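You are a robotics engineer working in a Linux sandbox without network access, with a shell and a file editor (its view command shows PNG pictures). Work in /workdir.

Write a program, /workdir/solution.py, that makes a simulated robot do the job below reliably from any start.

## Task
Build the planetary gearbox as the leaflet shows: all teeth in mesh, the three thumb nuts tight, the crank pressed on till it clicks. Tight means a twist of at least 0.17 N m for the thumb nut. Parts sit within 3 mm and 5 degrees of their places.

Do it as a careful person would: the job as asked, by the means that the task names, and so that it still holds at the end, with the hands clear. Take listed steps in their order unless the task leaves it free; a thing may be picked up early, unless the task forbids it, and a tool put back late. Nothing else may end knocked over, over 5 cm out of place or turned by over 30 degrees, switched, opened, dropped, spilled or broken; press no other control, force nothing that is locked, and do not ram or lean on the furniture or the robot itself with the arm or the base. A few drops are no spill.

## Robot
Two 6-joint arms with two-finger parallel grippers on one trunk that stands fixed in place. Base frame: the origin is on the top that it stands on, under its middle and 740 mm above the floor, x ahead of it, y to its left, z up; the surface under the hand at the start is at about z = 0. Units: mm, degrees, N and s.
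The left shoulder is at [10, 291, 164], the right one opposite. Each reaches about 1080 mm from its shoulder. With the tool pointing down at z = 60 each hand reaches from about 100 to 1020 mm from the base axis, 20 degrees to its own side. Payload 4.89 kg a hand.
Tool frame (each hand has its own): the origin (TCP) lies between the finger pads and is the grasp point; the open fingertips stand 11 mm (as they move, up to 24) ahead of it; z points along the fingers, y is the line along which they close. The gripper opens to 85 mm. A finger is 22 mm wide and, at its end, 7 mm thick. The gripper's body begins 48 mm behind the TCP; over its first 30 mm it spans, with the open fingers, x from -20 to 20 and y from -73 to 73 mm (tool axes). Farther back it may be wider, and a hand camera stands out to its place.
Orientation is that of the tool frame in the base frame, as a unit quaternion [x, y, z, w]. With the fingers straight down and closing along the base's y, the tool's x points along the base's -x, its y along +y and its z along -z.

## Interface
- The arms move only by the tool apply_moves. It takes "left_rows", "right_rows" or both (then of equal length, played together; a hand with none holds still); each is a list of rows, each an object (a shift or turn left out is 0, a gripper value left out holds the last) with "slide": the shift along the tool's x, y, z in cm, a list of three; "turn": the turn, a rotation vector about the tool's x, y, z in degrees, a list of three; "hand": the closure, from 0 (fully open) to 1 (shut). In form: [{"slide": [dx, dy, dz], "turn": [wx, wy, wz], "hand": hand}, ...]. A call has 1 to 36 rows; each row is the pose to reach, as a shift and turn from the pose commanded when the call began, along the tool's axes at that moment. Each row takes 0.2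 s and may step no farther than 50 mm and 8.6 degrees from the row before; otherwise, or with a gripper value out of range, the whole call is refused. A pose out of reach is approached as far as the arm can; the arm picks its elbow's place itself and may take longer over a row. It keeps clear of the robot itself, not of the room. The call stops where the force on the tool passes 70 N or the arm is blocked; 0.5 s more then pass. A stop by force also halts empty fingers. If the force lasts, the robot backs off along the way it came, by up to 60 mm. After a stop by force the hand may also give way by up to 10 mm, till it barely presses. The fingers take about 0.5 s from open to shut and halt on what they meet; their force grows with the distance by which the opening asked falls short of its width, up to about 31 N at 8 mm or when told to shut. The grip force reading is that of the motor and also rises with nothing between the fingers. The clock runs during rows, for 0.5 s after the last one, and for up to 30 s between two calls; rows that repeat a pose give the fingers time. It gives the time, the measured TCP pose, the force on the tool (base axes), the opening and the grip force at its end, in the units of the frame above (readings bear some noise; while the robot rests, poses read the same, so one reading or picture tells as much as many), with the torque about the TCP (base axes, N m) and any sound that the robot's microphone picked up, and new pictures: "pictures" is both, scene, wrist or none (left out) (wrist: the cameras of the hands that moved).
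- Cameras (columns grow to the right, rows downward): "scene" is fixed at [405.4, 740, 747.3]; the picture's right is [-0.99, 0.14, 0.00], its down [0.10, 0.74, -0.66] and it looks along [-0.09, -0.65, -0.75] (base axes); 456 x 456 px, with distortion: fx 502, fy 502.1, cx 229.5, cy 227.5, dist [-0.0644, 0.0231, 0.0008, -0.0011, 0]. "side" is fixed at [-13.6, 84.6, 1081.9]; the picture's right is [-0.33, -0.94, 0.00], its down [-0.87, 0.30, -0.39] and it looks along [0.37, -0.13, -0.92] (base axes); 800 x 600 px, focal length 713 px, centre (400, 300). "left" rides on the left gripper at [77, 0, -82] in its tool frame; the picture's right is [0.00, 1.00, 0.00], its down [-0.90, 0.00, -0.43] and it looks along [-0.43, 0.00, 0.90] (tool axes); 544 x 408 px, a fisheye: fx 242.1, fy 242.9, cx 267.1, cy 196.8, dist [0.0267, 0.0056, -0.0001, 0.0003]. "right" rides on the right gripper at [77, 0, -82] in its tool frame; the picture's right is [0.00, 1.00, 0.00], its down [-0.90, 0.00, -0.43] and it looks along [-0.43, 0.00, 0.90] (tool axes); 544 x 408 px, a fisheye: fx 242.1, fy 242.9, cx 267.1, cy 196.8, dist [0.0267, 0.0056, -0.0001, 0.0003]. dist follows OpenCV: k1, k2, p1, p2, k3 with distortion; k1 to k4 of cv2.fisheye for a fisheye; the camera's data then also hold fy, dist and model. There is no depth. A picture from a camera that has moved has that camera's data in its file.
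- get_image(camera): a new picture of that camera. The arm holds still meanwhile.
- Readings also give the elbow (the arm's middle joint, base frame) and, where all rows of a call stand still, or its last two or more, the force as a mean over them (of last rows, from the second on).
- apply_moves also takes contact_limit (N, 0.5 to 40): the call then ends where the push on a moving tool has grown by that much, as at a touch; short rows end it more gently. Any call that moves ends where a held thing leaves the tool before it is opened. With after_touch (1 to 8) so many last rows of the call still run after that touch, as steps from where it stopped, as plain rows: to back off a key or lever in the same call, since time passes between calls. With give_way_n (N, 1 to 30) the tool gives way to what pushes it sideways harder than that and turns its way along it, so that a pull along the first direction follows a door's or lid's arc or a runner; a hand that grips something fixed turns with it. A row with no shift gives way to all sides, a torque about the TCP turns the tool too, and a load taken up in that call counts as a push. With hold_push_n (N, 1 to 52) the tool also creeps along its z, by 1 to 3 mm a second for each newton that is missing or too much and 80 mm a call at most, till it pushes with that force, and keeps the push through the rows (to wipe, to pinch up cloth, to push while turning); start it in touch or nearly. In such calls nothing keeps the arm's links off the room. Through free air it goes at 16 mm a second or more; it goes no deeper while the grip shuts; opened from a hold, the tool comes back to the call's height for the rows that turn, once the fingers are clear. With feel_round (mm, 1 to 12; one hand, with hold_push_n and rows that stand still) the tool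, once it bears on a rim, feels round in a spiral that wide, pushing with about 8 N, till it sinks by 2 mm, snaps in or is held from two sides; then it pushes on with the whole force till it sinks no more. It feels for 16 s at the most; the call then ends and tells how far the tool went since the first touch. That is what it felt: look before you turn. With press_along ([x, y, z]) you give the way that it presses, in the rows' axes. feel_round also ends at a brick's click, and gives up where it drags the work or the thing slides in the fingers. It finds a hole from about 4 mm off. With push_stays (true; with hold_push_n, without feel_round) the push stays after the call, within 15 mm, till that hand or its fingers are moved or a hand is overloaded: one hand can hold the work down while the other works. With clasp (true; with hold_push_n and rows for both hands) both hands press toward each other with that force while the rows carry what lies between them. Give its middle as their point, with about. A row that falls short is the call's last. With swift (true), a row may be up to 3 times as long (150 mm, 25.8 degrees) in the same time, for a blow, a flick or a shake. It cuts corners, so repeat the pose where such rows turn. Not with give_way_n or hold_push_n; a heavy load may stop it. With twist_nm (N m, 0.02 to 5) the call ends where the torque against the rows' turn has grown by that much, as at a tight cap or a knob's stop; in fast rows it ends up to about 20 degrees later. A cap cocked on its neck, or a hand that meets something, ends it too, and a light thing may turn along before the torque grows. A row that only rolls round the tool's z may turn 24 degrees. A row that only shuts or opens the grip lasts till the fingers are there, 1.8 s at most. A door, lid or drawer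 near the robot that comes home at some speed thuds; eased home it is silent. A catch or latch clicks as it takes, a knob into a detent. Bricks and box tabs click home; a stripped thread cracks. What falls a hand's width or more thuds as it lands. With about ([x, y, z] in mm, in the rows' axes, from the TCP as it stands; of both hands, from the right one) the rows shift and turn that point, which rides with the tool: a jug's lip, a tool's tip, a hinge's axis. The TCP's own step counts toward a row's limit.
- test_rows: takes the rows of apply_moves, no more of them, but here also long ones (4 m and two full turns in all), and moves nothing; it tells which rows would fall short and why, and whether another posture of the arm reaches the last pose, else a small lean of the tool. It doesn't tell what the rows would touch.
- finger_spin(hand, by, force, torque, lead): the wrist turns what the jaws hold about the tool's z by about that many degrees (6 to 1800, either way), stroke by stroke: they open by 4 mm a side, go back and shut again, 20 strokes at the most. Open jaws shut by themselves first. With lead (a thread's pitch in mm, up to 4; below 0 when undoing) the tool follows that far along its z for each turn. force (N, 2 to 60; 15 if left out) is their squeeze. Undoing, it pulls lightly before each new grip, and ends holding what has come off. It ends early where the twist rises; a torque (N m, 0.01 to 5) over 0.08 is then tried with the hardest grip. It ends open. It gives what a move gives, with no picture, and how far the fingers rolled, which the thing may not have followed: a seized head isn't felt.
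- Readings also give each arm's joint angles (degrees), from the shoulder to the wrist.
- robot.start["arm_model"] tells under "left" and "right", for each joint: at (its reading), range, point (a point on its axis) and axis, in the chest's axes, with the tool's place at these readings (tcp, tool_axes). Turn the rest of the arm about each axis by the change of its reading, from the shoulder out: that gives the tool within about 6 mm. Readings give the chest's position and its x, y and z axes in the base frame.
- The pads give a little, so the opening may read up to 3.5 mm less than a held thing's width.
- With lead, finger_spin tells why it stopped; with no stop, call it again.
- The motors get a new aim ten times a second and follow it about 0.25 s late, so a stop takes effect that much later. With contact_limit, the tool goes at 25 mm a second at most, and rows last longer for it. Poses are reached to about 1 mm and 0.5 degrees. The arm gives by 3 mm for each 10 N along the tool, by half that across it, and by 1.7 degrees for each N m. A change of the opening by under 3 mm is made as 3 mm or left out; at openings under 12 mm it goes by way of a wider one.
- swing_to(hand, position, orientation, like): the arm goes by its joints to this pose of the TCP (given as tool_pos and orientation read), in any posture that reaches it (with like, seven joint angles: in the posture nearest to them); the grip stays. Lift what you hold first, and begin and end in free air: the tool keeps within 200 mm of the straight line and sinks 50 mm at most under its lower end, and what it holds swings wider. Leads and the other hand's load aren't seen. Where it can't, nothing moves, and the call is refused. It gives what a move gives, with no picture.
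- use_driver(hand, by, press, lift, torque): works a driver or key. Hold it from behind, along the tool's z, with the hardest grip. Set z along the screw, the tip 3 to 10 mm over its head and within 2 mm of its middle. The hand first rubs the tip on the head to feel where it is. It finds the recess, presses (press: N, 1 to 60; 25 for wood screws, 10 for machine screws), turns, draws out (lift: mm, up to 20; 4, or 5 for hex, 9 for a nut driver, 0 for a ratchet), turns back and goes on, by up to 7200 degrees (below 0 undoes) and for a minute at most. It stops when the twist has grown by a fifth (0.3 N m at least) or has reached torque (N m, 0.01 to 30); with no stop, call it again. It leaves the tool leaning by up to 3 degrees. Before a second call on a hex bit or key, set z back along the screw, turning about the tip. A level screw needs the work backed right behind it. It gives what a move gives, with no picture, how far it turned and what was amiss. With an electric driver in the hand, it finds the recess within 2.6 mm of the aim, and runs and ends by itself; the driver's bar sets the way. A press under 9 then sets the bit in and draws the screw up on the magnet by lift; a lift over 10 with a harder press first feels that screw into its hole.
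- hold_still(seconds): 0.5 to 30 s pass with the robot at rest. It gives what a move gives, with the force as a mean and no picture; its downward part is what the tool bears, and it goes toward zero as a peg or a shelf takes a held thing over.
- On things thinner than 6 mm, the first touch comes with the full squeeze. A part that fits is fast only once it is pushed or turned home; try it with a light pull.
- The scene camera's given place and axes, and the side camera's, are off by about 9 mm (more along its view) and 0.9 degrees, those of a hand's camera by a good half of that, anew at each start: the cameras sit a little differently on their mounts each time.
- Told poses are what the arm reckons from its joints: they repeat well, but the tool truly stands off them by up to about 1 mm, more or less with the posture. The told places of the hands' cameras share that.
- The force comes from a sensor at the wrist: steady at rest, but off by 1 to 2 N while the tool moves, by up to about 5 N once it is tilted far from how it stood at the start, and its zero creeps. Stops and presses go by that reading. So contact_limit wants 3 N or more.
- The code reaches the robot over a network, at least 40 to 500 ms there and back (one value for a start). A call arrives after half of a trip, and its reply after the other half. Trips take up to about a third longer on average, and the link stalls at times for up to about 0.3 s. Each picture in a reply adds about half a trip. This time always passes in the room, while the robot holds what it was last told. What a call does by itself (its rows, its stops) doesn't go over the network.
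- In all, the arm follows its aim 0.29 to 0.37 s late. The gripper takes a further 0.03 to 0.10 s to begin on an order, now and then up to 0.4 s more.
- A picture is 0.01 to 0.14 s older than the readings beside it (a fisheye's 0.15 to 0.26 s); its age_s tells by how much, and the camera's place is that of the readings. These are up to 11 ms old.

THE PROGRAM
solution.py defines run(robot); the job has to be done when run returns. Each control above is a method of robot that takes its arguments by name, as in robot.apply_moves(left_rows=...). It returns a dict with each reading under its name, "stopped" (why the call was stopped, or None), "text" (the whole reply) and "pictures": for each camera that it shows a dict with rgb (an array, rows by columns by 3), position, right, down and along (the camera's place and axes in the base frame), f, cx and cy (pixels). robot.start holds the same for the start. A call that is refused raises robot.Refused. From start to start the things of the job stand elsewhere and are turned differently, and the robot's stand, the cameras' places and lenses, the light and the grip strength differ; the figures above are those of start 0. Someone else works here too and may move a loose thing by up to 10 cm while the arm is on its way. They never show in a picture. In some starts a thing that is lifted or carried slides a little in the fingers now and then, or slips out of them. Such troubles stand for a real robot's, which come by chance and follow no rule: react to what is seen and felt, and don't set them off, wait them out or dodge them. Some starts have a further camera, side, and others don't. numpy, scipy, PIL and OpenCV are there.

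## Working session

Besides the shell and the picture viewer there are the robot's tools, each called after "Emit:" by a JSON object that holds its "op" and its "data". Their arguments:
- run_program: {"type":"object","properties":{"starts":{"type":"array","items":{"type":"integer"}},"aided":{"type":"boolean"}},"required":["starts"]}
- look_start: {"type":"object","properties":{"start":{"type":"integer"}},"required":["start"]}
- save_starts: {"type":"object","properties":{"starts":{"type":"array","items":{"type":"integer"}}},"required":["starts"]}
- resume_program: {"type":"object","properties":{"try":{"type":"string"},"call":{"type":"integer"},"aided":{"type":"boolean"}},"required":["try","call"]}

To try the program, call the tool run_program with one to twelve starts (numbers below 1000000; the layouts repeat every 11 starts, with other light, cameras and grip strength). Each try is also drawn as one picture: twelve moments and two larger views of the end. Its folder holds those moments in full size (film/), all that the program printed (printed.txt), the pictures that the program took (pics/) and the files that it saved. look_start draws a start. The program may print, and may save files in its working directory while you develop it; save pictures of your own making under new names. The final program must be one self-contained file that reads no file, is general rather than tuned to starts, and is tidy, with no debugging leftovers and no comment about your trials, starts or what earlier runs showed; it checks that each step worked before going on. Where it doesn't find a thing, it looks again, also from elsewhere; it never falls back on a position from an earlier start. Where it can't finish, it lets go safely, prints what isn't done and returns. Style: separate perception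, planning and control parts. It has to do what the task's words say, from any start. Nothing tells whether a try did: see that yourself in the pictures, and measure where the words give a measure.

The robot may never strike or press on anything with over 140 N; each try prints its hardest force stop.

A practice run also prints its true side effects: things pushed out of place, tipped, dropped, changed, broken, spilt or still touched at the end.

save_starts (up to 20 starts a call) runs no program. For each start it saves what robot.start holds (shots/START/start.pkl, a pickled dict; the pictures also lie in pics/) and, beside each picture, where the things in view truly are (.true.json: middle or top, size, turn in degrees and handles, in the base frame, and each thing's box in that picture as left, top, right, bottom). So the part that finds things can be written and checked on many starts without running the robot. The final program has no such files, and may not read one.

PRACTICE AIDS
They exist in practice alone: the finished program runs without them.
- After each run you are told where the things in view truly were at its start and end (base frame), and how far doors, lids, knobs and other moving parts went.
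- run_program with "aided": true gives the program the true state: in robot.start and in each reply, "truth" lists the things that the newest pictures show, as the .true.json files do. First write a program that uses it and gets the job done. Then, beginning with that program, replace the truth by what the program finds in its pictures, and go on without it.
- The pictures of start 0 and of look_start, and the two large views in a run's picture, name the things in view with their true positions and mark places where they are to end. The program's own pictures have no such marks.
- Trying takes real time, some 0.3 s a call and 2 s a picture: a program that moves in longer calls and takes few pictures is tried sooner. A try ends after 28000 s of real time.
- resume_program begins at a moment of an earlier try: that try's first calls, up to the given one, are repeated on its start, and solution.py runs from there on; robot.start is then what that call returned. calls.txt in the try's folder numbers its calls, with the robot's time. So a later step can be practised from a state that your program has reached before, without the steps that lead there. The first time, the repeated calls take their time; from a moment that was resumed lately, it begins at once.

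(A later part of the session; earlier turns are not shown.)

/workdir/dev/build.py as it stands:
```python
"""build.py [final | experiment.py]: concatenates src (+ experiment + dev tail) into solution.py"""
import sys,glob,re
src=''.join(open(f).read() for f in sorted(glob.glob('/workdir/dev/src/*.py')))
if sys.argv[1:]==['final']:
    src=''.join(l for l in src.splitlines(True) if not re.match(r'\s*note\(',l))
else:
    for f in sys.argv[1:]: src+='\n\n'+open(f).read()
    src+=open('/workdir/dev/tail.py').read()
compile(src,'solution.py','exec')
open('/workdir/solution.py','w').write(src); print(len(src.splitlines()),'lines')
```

Emit:
{"op": "run_program", "data": {"starts": [181,182,183,184,185,186,187,188,189,190,191]}}

```text
start 181: the program ran to its end; ended at 1606 s after 546 calls; force stops 0; side effects: none; picture: runs/029_start181/film.png
truly, at the start (base frame, mm): gearbox base middle [386.0, -71.0, 29.0], turned 122.0 degrees; ring gear middle [351.0, 331.0, 10.0], turned -91.0 degrees; planet carrier middle [103.0, 177.0, 14.0], turned -132.0 degrees; planet gear middle [464.0, 391.0, 12.0], turned 165.0 degrees; planet gear middle [468.0, 205.0, 12.0], turned -173.0 degrees; planet gear middle [221.0, 463.0, 12.0], turned 58.0 degrees; sun gear middle [411.0, 134.0, 26.0], turned -35.0 degrees; spacer middle [195.0, -263.0, 8.0], turned 12.0 degrees; spacer middle [249.0, 222.0, 8.0], turned 19.0 degrees; spacer middle [250.0, -191.0, 8.0], turned -93.0 degrees; bearing bridge middle [404.0, -318.0, 7.0], turned -79.0 degrees; thumb nut middle [227.0, -55.0, 7.0], turned -50.0 degrees; thumb nut middle [160.0, -28.0, 7.0], turned -167.0 degrees; thumb nut middle [234.0, 113.0, 7.0], turned 171.0 degrees; crank middle [140.0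, -207.0, 10.0], turned 28.0 degrees; gearbox leaflet middle [634.0, 70.0, 133.0], turned -90.0 degrees
truly, at the end (base frame, mm): gearbox base middle [384.0, -74.0, 29.0], turned 121.0 degrees; ring gear middle [390.0, -78.0, 20.0], turned -119.0 degrees; planet carrier middle [377.0, -70.0, 24.0], turned -118.0 degrees; planet gear middle [353.0, -58.0, 30.0], turned 150.0 degrees; planet gear middle [415.0, -55.0, 30.0], turned -180.0 degrees; planet gear middle [386.0, -110.0, 30.0], turned 60.0 degrees; sun gear middle [385.0, -74.0, 44.0], turned -40.0 degrees; spacer middle [445.0, -107.0, 37.0], turned 8.0 degrees; spacer middle [383.0, -6.0, 37.0], turned 16.0 degrees; spacer middle [325.0, -110.0, 37.0], turned -98.0 degrees; bearing bridge middle [399.0, -83.0, 52.0], turned -119.0 degrees; thumb nut middle [325.0, -110.0, 56.0], turned 7.0 degrees; thumb nut middle [384.0, -5.0, 56.0], turned 156.0 degrees; thumb nut middle [445.0, -108.0, 56.0], turned 137.0 degrees; crank middle [396.0, -61.0, 78.0], turned 50.0 degrees
The gearbox is built.
calls 546 real 1732 cpu 247

start 182: the program ran to its end; ended at 1350 s after 498 calls; force stops 0; side effects: none; picture: runs/029_start182/film.png
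truly, at the start (base frame, mm): gearbox base middle [276.0, 0.0, 29.0], turned -79.0 degrees; ring gear middle [329.0, 190.0, 10.0], turned -91.0 degrees; planet carrier middle [543.0, 327.0, 14.0], turned -92.0 degrees; planet gear middle [447.0, 141.0, 12.0], turned 99.0 degrees; planet gear middle [490.0, 408.0, 12.0], turned 177.0 degrees; planet gear middle [206.0, 167.0, 12.0], turned 3.0 degrees; sun gear middle [139.0, 118.0, 26.0], turned 171.0 degrees; spacer middle [429.0, -234.0, 8.0], turned -4.0 degrees; spacer middle [244.0, -127.0, 8.0], turned 141.0 degrees; spacer middle [120.0, -139.0, 8.0], turned -7.0 degrees; bearing bridge middle [381.0, -357.0, 7.0], turned -72.0 degrees; thumb nut middle [313.0, -169.0, 7.0], turned -113.0 degrees; thumb nut middle [449.0, -45.0, 7.0], turned -118.0 degrees; thumb nut middle [401.0, -140.0, 7.0], turned 125.0 degrees; crank middle [245.0, -285.0, 10.0], turned -121.0 degrees; gearbox leaflet middle [616.0, 10.0, 133.0], turned -83.0 degrees
truly, at the end (base frame, mm): gearbox base middle [275.0, -4.0, 29.0], turned -80.0 degrees; ring gear middle [282.0, -2.0, 20.0], turned -80.0 degrees; planet carrier middle [267.0, -5.0, 24.0], turned -79.0 degrees; planet gear middle [299.0, -31.0, 30.0], turned 100.0 degrees; planet gear middle [241.0, -10.0, 30.0], turned 160.0 degrees; planet gear middle [287.0, 30.0, 30.0], turned 11.0 degrees; sun gear middle [275.0, -4.0, 44.0], turned 176.0 degrees; spacer middle [343.0, 8.0, 37.0], turned -9.0 degrees; spacer middle [252.0, -68.0, 37.0], turned 139.0 degrees; spacer middle [231.0, 49.0, 37.0], turned -8.0 degrees; bearing bridge middle [292.0, -1.0, 52.0], turned -80.0 degrees; thumb nut middle [251.0, -68.0, 56.0], turned -113.0 degrees; thumb nut middle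 [343.0, 8.0, 56.0], turned -152.0 degrees; thumb nut middle [231.0, 49.0, 56.0], turned 164.0 degrees; crank middle [258.0, -2.0, 78.0], turned 176.0 degrees
The gearbox is built.
calls 498 real 1519 cpu 202

start 183: the program ran to its end; ended at 1528 s after 568 calls; force stops 0; side effects: none; picture: runs/029_start183/film.png
truly, at the start (base frame, mm): gearbox base middle [225.0, -78.0, 29.0], turned 25.0 degrees; ring gear middle [372.0, 151.0, 10.0], turned -88.0 degrees; planet carrier middle [551.0, 256.0, 14.0], turned 153.0 degrees; planet gear middle [505.0, 367.0, 12.0], turned 150.0 degrees; planet gear middle [386.0, -117.0, 12.0], turned 95.0 degrees; planet gear middle [359.0, 294.0, 12.0], turned -78.0 degrees; sun gear middle [201.0, 250.0, 26.0], turned 30.0 degrees; spacer middle [348.0, -300.0, 8.0], turned 71.0 degrees; spacer middle [228.0, -330.0, 8.0], turned -178.0 degrees; spacer middle [220.0, -385.0, 8.0], turned 20.0 degrees; bearing bridge middle [437.0, -422.0, 7.0], turned 123.0 degrees; thumb nut middle [438.0, -235.0, 7.0], turned 154.0 degrees; thumb nut middle [388.0, -36.0, 7.0], turned -105.0 degrees; thumb nut middle [292.0, -402.0, 7.0], turned 51.0 degrees; crank middle [178.0, -294.0, 10.0], turned 93.0 degrees; gearbox leaflet middle [640.0, -109.0, 133.0], turned -90.0 degrees
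truly, at the end (base frame, mm): gearbox base middle [221.0, -82.0, 29.0], turned 21.0 degrees; ring gear middle [228.0, -83.0, 20.0], turned -99.0 degrees; planet carrier middle [227.0, -74.0, 24.0], turned 141.0 degrees; planet gear middle [186.0, -76.0, 30.0], turned 142.0 degrees; planet gear middle [234.0, -115.0, 30.0], turned 83.0 degrees; planet gear middle [244.0, -54.0, 30.0], turned -97.0 degrees; sun gear middle [221.0, -82.0, 44.0], turned 34.0 degrees; spacer middle [290.0, -93.0, 37.0], turned 69.0 degrees; spacer middle [178.0, -136.0, 37.0], turned 179.0 degrees; spacer middle [196.0, -17.0, 37.0], turned 43.0 degrees; bearing bridge middle [210.0, -95.0, 52.0], turned 141.0 degrees; thumb nut middle [177.0, -135.0, 56.0], turned 118.0 degrees; thumb nut middle [289.0, -93.0, 56.0], turned -113.0 degrees; thumb nut middle [197.0, -17.0, 56.0], turned 139.0 degrees; crank middle [235.0, -72.0, 78.0], turned 34.0 degrees
The gearbox is built.
calls 568 real 1753 cpu 282

start 184: the program ran to its end; ended at 1500 s after 592 calls; force stops 0; side effects: none; picture: runs/029_start184/film.png
truly, at the start (base frame, mm): gearbox base middle [187.0, 119.0, 29.0], turned -88.0 degrees; ring gear middle [392.0, 294.0, 10.0], turned -75.0 degrees; planet carrier middle [205.0, 545.0, 14.0], turned 133.0 degrees; planet gear middle [439.0, 52.0, 12.0], turned 41.0 degrees; planet gear middle [449.0, 478.0, 12.0], turned -171.0 degrees; planet gear middle [326.0, 461.0, 12.0], turned 98.0 degrees; sun gear middle [260.0, 338.0, 26.0], turned -138.0 degrees; spacer middle [411.0, -87.0, 8.0], turned -14.0 degrees; spacer middle [302.0, 13.0, 8.0], turned 68.0 degrees; spacer middle [155.0, -38.0, 8.0], turned -28.0 degrees; bearing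 bridge middle [161.0, -145.0, 7.0], turned 91.0 degrees; thumb nut middle [379.0, -302.0, 7.0], turned -18.0 degrees; thumb nut middle [331.0, -192.0, 7.0], turned -106.0 degrees; thumb nut middle [305.0, -271.0, 7.0], turned 13.0 degrees; crank middle [351.0, -58.0, 10.0], turned 15.0 degrees; gearbox leaflet middle [629.0, 43.0, 133.0], turned -91.0 degrees
truly, at the end (base frame, mm): gearbox base middle [186.0, 120.0, 29.0], turned -90.0 degrees; ring gear middle [193.0, 120.0, 20.0], turned -89.0 degrees; planet carrier middle [191.0, 127.0, 24.0], turned 150.0 degrees; planet gear middle [205.0, 89.0, 30.0], turned 31.0 degrees; planet gear middle [151.0, 119.0, 30.0], turned -179.0 degrees; planet gear middle [204.0, 151.0, 30.0], turned 90.0 degrees; sun gear middle [186.0, 120.0, 44.0], turned -136.0 degrees; spacer middle [152.0, 179.0, 37.0], turned -17.0 degrees; spacer middle [255.0, 121.0, 37.0], turned 66.0 degrees; spacer middle [152.0, 59.0, 37.0], turned -30.0 degrees; bearing bridge middle [177.0, 105.0, 52.0], turned 150.0 degrees; thumb nut middle [151.0, 179.0, 56.0], turned -43.0 degrees; thumb nut middle [152.0, 60.0, 56.0], turned -76.0 degrees; thumb nut middle [255.0, 120.0, 56.0], turned 45.0 degrees; crank middle [198.0, 132.0, 78.0], turned 44.0 degrees
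Setback: the bearing bridge has slid in the fingers.
The gearbox is built.
calls 592 real 1709 cpu 254

start 185: the program ran to its end; ended at 1618 s after 596 calls; force stops 0; side effects: none; picture: runs/029_start185/film.png
truly, at the start (base frame, mm): gearbox base middle [278.0, -46.0, 29.0], turned 165.0 degrees; ring gear middle [375.0, 218.0, 10.0], turned 84.0 degrees; planet carrier middle [72.0, 113.0, 14.0], turned -92.0 degrees; planet gear middle [560.0, 214.0, 12.0], turned 147.0 degrees; planet gear middle [452.0, 43.0, 12.0], turned -157.0 degrees; planet gear middle [468.0, 431.0, 12.0], turned 29.0 degrees; sun gear middle [213.0, 246.0, 26.0], turned -85.0 degrees; spacer middle [105.0, -118.0, 8.0], turned 13.0 degrees; spacer middle [226.0, -338.0, 8.0], turned 45.0 degrees; spacer middle [453.0, -147.0, 8.0], turned 0.0 degrees; bearing bridge middle [434.0, -409.0, 7.0], turned 178.0 degrees; thumb nut middle [177.0, -406.0, 7.0], turned -92.0 degrees; thumb nut middle [272.0, -190.0, 7.0], turned 95.0 degrees; thumb nut middle [220.0, -215.0, 7.0], turned -77.0 degrees; crank middle [306.0, -298.0, 10.0], turned -62.0 degrees; gearbox leaflet middle [611.0, -48.0, 133.0], turned -95.0 degrees
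truly, at the end (base frame, mm): gearbox base middle [276.0, -48.0, 29.0], turned 164.0 degrees; ring gear middle [271.0, -43.0, 20.0], turned 44.0 degrees; planet carrier middle [267.0, -50.0, 24.0], turned -77.0 degrees; planet gear middle [300.0, -74.0, 30.0], turned 108.0 degrees; planet gear middle [286.0, -13.0, 30.0], turned -163.0 degrees; planet gear middle [241.0, -56.0, 30.0], turned 17.0 degrees; sun gear middle [276.0, -48.0, 44.0], turned -96.0 degrees; spacer middle [257.0, -114.0, 37.0], turned 12.0 degrees; spacer middle [228.0, 1.0, 37.0], turned 73.0 degrees; spacer middle [343.0, -31.0, 37.0], turned -3.0 degrees; bearing bridge middle [272.0, -65.0, 52.0], turned 164.0 degrees; thumb nut middle [227.0, 2.0, 56.0], turned -72.0 degrees; thumb nut middle [257.0, -114.0, 56.0], turned 158.0 degrees; thumb nut middle [342.0, -31.0, 56.0], turned -108.0 degrees; crank middle [293.0, -49.0, 78.0], turned -5.0 degrees
Setback: the planet gear is not where it was.
The gearbox is built.
calls 596 real 1744 cpu 286

start 186: the program ran to its end; ended at 1649 s after 547 calls; force stops 0; side effects: none; picture: runs/029_start186/film.png
truly, at the start (base frame, mm): gearbox base middle [245.0, -60.0, 29.0], turned 0.0 degrees; ring gear middle [181.0, 174.0, 10.0], turned 74.0 degrees; planet carrier middle [502.0, 414.0, 14.0], turned 119.0 degrees; planet gear middle [403.0, -90.0, 12.0], turned 169.0 degrees; planet gear middle [419.0, 136.0, 12.0], turned -122.0 degrees; planet gear middle [395.0, 330.0, 12.0], turned 26.0 degrees; sun gear middle [318.0, 319.0, 26.0], turned 125.0 degrees; spacer middle [404.0, 2.0, 8.0], turned -87.0 degrees; spacer middle [193.0, -356.0, 8.0], turned 127.0 degrees; spacer middle [281.0, -255.0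, 8.0], turned -144.0 degrees; bearing bridge middle [421.0, -250.0, 7.0], turned -99.0 degrees; thumb nut middle [498.0, -130.0, 7.0], turned -134.0 degrees; thumb nut middle [244.0, -346.0, 7.0], turned 9.0 degrees; thumb nut middle [419.0, -366.0, 7.0], turned -13.0 degrees; crank middle [97.0, -283.0, 10.0], turned -48.0 degrees; gearbox leaflet middle [634.0, -30.0, 133.0], turned -90.0 degrees
truly, at the end (base frame, mm): gearbox base middle [244.0, -62.0, 29.0], turned -2.0 degrees; ring gear middle [239.0, -65.0, 20.0], turned 118.0 degrees; planet carrier middle [253.0, -58.0, 24.0], turned 117.0 degrees; planet gear middle [276.0, -45.0, 30.0], turned 178.0 degrees; planet gear middle [215.0, -43.0, 30.0], turned -121.0 degrees; planet gear middle [243.0, -97.0, 30.0], turned 30.0 degrees; sun gear middle [245.0, -62.0, 44.0], turned 132.0 degrees; spacer middle [303.0, -99.0, 37.0], turned -90.0 degrees; spacer middle [247.0, 7.0, 37.0], turned 121.0 degrees; spacer middle [183.0, -94.0, 37.0], turned -145.0 degrees; bearing bridge middle [259.0, -71.0, 52.0], turned -122.0 degrees; thumb nut middle [303.0, -99.0, 56.0], turned -79.0 degrees; thumb nut middle [183.0, -94.0, 56.0], turned 94.0 degrees; thumb nut middle [247.0, 7.0, 56.0], turned -56.0 degrees; crank middle [232.0, -73.0, 78.0], turned -140.0 degrees
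The gearbox is built.
calls 547 real 1647 cpu 246

start 187: the program ran to its end; ended at 1748 s after 575 calls; force stops 0; side effects: none; picture: runs/029_start187/film.png
truly, at the start (base frame, mm): gearbox base middle [270.0, -40.0, 29.0], turned -129.0 degrees; ring gear middle [228.0, 211.0, 10.0], turned -87.0 degrees; planet carrier middle [278.0, 391.0, 14.0], turned 121.0 degrees; planet gear middle [364.0, 120.0, 12.0], turned 125.0 degrees; planet gear middle [458.0, -52.0, 12.0], turned 120.0 degrees; planet gear middle [425.0, 222.0, 12.0], turned -76.0 degrees; sun gear middle [483.0, 331.0, 26.0], turned 122.0 degrees; spacer middle [277.0, -308.0, 8.0], turned -152.0 degrees; spacer middle [439.0, -453.0, 8.0], turned -97.0 degrees; spacer middle [230.0, -285.0, 8.0], turned -114.0 degrees; bearing bridge middle [374.0, -323.0, 7.0], turned 96.0 degrees; thumb nut middle [457.0, 53.0, 7.0], turned 112.0 degrees; thumb nut middle [235.0, -406.0, 7.0], turned 118.0 degrees; thumb nut middle [453.0, -155.0, 7.0], turned -26.0 degrees; crank middle [197.0, -214.0, 10.0], turned -153.0 degrees; gearbox leaflet middle [624.0, -52.0, 133.0], turned -86.0 degrees
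truly, at the end (base frame, mm): gearbox base middle [264.0, -39.0, 29.0], turned -133.0 degrees; ring gear middle [269.0, -44.0, 20.0], turned -133.0 degrees; planet carrier middle [273.0, -37.0, 24.0], turned 106.0 degrees; planet gear middle [299.0, -29.0, 30.0], turned 108.0 degrees; planet gear middle [256.0, -74.0, 30.0], turned 109.0 degrees; planet gear middle [239.0, -14.0, 30.0], turned -73.0 degrees; sun gear middle [264.0, -39.0, 44.0], turned 119.0 degrees; spacer middle [198.0, -59.0, 37.0], turned -129.0 degrees; spacer middle [279.0, 28.0, 37.0], turned -103.0 degrees; spacer middle [315.0, -86.0, 37.0], turned -89.0 degrees; bearing bridge middle [247.0, -44.0, 52.0], turned 107.0 degrees; thumb nut middle [279.0, 28.0, 56.0], turned 79.0 degrees; thumb nut middle [198.0, -59.0, 56.0], turned -154.0 degrees; thumb nut middle [314.0, -86.0, 56.0], turned -32.0 degrees; crank middle [249.0, -47.0, 78.0], turned -151.0 degrees
The gearbox is built.
calls 575 real 1772 cpu 274

start 188: the program ran to its end; ended at 1449 s after 565 calls; force stops 0; side effects: none; picture: runs/029_start188/film.png
truly, at the start (base frame, mm): gearbox base middle [297.0, 93.0, 29.0], turned -81.0 degrees; ring gear middle [318.0, 296.0, 10.0], turned -87.0 degrees; planet carrier middle [259.0, 439.0, 14.0], turned -177.0 degrees; planet gear middle [443.0, 202.0, 12.0], turned -74.0 degrees; planet gear middle [397.0, 573.0, 12.0], turned -151.0 degrees; planet gear middle [474.0, 449.0, 12.0], turned -26.0 degrees; sun gear middle [97.0, 139.0, 26.0], turned -119.0 degrees; spacer middle [168.0, 9.0, 8.0], turned -35.0 degrees; spacer middle [193.0, -33.0, 8.0], turned -40.0 degrees; spacer middle [205.0, -280.0, 8.0], turned -159.0 degrees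; bearing bridge middle [395.0, -122.0, 7.0], turned 23.0 degrees; thumb nut middle [241.0, -171.0, 7.0], turned 52.0 degrees; thumb nut middle [349.0, -310.0, 7.0], turned -73.0 degrees; thumb nut middle [464.0, 138.0, 7.0], turned -150.0 degrees; crank middle [380.0, -391.0, 10.0], turned 157.0 degrees; gearbox leaflet middle [634.0, 70.0, 133.0], turned -90.0 degrees
truly, at the end (base frame, mm): gearbox base middle [295.0, 89.0, 29.0], turned -83.0 degrees; ring gear middle [303.0, 91.0, 20.0], turned -84.0 degrees; planet carrier middle [299.0, 98.0, 24.0], turned 158.0 degrees; planet gear middle [309.0, 123.0, 30.0], turned -87.0 degrees; planet gear middle [260.0, 85.0, 30.0], turned -147.0 degrees; planet gear middle [318.0, 61.0, 30.0], turned -25.0 degrees; sun gear middle [296.0, 90.0, 44.0], turned -121.0 degrees; spacer middle [268.0, 26.0, 37.0], turned -43.0 degrees; spacer middle [255.0, 145.0, 37.0], turned -41.0 degrees; spacer middle [364.0, 97.0, 37.0], turned -162.0 degrees; bearing bridge middle [286.0, 104.0, 52.0], turned 37.0 degrees; thumb nut middle [268.0, 26.0, 56.0], turned 79.0 degrees; thumb nut middle [254.0, 145.0, 56.0], turned 48.0 degrees; thumb nut middle [364.0, 97.0, 56.0], turned -171.0 degrees; crank middle [304.0, 105.0, 78.0], turned 60.0 degrees
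Setback: the crank has slid in the fingers.
The gearbox is built.
calls 565 real 1646 cpu 233

start 189: the program ran to its end; ended at 1484 s after 546 calls; force stops 0; side effects: none; picture: runs/029_start189/film.png
truly, at the start (base frame, mm): gearbox base middle [286.0, 29.0, 29.0], turned 96.0 degrees; ring gear middle [229.0, 219.0, 10.0], turned 94.0 degrees; planet carrier middle [395.0, 258.0, 14.0], turned 64.0 degrees; planet gear middle [239.0, 347.0, 12.0], turned -83.0 degrees; planet gear middle [382.0, -108.0, 12.0], turned -96.0 degrees; planet gear middle [87.0, 159.0, 12.0], turned 147.0 degrees; sun gear middle [360.0, 459.0, 26.0], turned -45.0 degrees; spacer middle [334.0, -128.0, 8.0], turned 94.0 degrees; spacer middle [432.0, 37.0, 8.0], turned 136.0 degrees; spacer middle [228.0, -397.0, 8.0], turned -13.0 degrees; bearing bridge middle [306.0, -238.0, 7.0], turned 89.0 degrees; thumb nut middle [123.0, -194.0, 7.0], turned -144.0 degrees; thumb nut middle [441.0, 136.0, 7.0], turned -61.0 degrees; thumb nut middle [152.0, 16.0, 7.0], turned -47.0 degrees; crank middle [452.0, -340.0, 10.0], turned -29.0 degrees; gearbox leaflet middle [594.0, -2.0, 133.0], turned -90.0 degrees
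truly, at the end (base frame, mm): gearbox base middle [283.0, 29.0, 29.0], turned 93.0 degrees; ring gear middle [277.0, 29.0, 20.0], turned 92.0 degrees; planet carrier middle [292.0, 29.0, 24.0], turned 90.0 degrees; planet gear middle [319.0, 29.0, 30.0], turned -85.0 degrees; planet gear middle [266.0, -2.0, 30.0], turned -84.0 degrees; planet gear middle [265.0, 60.0, 30.0], turned 156.0 degrees; sun gear middle [283.0, 29.0, 44.0], turned -50.0 degrees; spacer middle [214.0, 26.0, 37.0], turned 91.0 degrees; spacer middle [320.0, -29.0, 37.0], turned 134.0 degrees; spacer middle [315.0, 90.0, 37.0], turned 13.0 degrees; bearing bridge middle [266.0, 28.0, 52.0], turned 92.0 degrees; thumb nut middle [320.0, -29.0, 56.0], turned -85.0 degrees; thumb nut middle [315.0, 91.0, 56.0], turned -92.0 degrees; thumb nut middle [214.0, 26.0, 56.0], turned 36.0 degrees; crank middle [294.0, 16.0, 78.0], turned -52.0 degrees
The gearbox is built.
calls 546 real 1655 cpu 240

start 190: the program ran to its end; ended at 1580 s after 571 calls; force stops 0; side effects: none; picture: runs/029_start190/film.png
truly, at the start (base frame, mm): gearbox base middle [315.0, -33.0, 29.0], turned -89.0 degrees; ring gear middle [137.0, 168.0, 10.0], turned 164.0 degrees; planet carrier middle [222.0, 475.0, 14.0], turned 86.0 degrees; planet gear middle [406.0, 149.0, 12.0], turned 2.0 degrees; planet gear middle [451.0, 79.0, 12.0], turned 80.0 degrees; planet gear middle [322.0, 253.0, 12.0], turned 174.0 degrees; sun gear middle [245.0, 322.0, 26.0], turned -156.0 degrees; spacer middle [473.0, -400.0, 8.0], turned -125.0 degrees; spacer middle [187.0, -13.0, 8.0], turned 15.0 degrees; spacer middle [464.0, -102.0, 8.0], turned -171.0 degrees; bearing bridge middle [380.0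, -289.0, 7.0], turned -4.0 degrees; thumb nut middle [237.0, -280.0, 7.0], turned -30.0 degrees; thumb nut middle [104.0, -214.0, 7.0], turned -133.0 degrees; thumb nut middle [176.0, -157.0, 7.0], turned 162.0 degrees; crank middle [259.0, -421.0, 10.0], turned 150.0 degrees; gearbox leaflet middle [614.0, -36.0, 133.0], turned -90.0 degrees
truly, at the end (base frame, mm): gearbox base middle [311.0, -36.0, 29.0], turned -92.0 degrees; ring gear middle [307.0, -42.0, 20.0], turned 147.0 degrees; planet carrier middle [316.0, -44.0, 24.0], turned 28.0 degrees; planet gear middle [276.0, -35.0, 30.0], turned -6.0 degrees; planet gear middle [330.0, -5.0, 30.0], turned 85.0 degrees; planet gear middle [328.0, -68.0, 30.0], turned 175.0 degrees; sun gear middle [311.0, -36.0, 44.0], turned -162.0 degrees; spacer middle [275.0, -95.0, 37.0], turned -128.0 degrees; spacer middle [278.0, 24.0, 37.0], turned 13.0 degrees; spacer middle [380.0, -39.0, 37.0], turned -175.0 degrees; bearing bridge middle [303.0, -21.0, 52.0], turned 28.0 degrees; thumb nut middle [380.0, -39.0, 56.0], turned 26.0 degrees; thumb nut middle [279.0, 25.0, 56.0], turned -90.0 degrees; thumb nut middle [275.0, -95.0, 56.0], turned 133.0 degrees; crank middle [327.0, -31.0, 78.0], turned 19.0 degrees
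The gearbox is built.
calls 571 real 1728 cpu 274

start 191: the program ran to its end; ended at 1832 s after 715 calls; force stops 0; side effects: none; picture: runs/029_start191/film.png
truly, at the start (base frame, mm): gearbox base middle [207.0, -31.0, 29.0], turned 177.0 degrees; ring gear middle [94.0, 180.0, 10.0], turned -42.0 degrees; planet carrier middle [182.0, 520.0, 14.0], turned -103.0 degrees; planet gear middle [375.0, -86.0, 12.0], turned 158.0 degrees; planet gear middle [385.0, 118.0, 12.0], turned -60.0 degrees; planet gear middle [490.0, 498.0, 12.0], turned -35.0 degrees; sun gear middle [200.0, 382.0, 26.0], turned -93.0 degrees; spacer middle [400.0, -28.0, 8.0], turned -3.0 degrees; spacer middle [421.0, -190.0, 8.0], turned -180.0 degrees; spacer middle [366.0, -253.0, 8.0], turned -128.0 degrees; bearing bridge middle [343.0, -357.0, 7.0], turned -92.0 degrees; thumb nut middle [216.0, -334.0, 7.0], turned 98.0 degrees; thumb nut middle [302.0, -154.0, 7.0], turned 158.0 degrees; thumb nut middle [195.0, -268.0, 7.0], turned -162.0 degrees; crank middle [294.0, -237.0, 10.0], turned -93.0 degrees; gearbox leaflet middle [571.0, 73.0, 133.0], turned -93.0 degrees
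truly, at the end (base frame, mm): gearbox base middle [207.0, -31.0, 29.0], turned 172.0 degrees; ring gear middle [213.0, -28.0, 20.0], turned -68.0 degrees; planet carrier middle [199.0, -34.0, 24.0], turned -67.0 degrees; planet gear middle [235.0, -52.0, 30.0], turned 141.0 degrees; planet gear middle [212.0, 5.0, 30.0], turned -69.0 degrees; planet gear middle [174.0, -44.0, 30.0], turned 21.0 degrees; sun gear middle [207.0, -30.0, 44.0], turned -80.0 degrees; spacer middle [271.0, -5.0, 37.0], turned -9.0 degrees; spacer middle [197.0, -99.0, 37.0], turned 177.0 degrees; spacer middle [153.0, 12.0, 37.0], turned -104.0 degrees; bearing bridge middle [224.0, -24.0, 52.0], turned -68.0 degrees; thumb nut middle [152.0, 12.0, 56.0], turned -33.0 degrees; thumb nut middle [271.0, -5.0, 56.0], turned 74.0 degrees; thumb nut middle [197.0, -99.0, 56.0], turned -87.0 degrees; crank middle [190.0, -33.0, 78.0], turned -170.0 degrees
Setback: a part slipped out of the left hand.
Setback: a part slipped out of the right hand.
The gearbox is built.
calls 715 real 1866 cpu 350
```

```bash
cd /workdir && cp solution.py dev/solution_dev_v9.py && python dev/build.py final && wc -l solution.py && python dev/off/names.py solution.py; python -c "import ast,sys; ast.parse(open('/workdir/solution.py').read()); print('ok')"; grep -n -i -E "note\(|checkpoint|_tb|open\(|pickle|imwrite|trial|start [0-9]|run 0|debug" solution.py | head -20; ps aux --sort=-%mem | head -5; free -m
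```

```text
2369 lines
2369 solution.py
undefined set()
unused ['run']
unknown attrs set()
ok
USER       PID %CPU %MEM    VSZ   RSS TTY      STAT START   TIME COMMAND
root         1  0.5  0.3  67904 14964 ?        S<Ll Dec25   6:11 /process_api --firecracker-init --addr 0.0.0.0:2024 --max-ws-buffer-size 32768 --block-local-connections --log-vsock-port 5002 --control-vsock-port 5001 --listen-vsock-port 2024 --tcp-readiness-only --auth-required
agent     8380  0.0  0.1   7112  4236 ?        R    09:20   0:00 ps aux --sort=-%mem
agent      445  0.0  0.0   6052  3512 ?        Ss   Dec25   0:01 bash /dev/fd/3
               total        used        free      shared  buff/cache   available
Mem:            3984         412        3040          13         796        3572
Swap:              0           0           0
```

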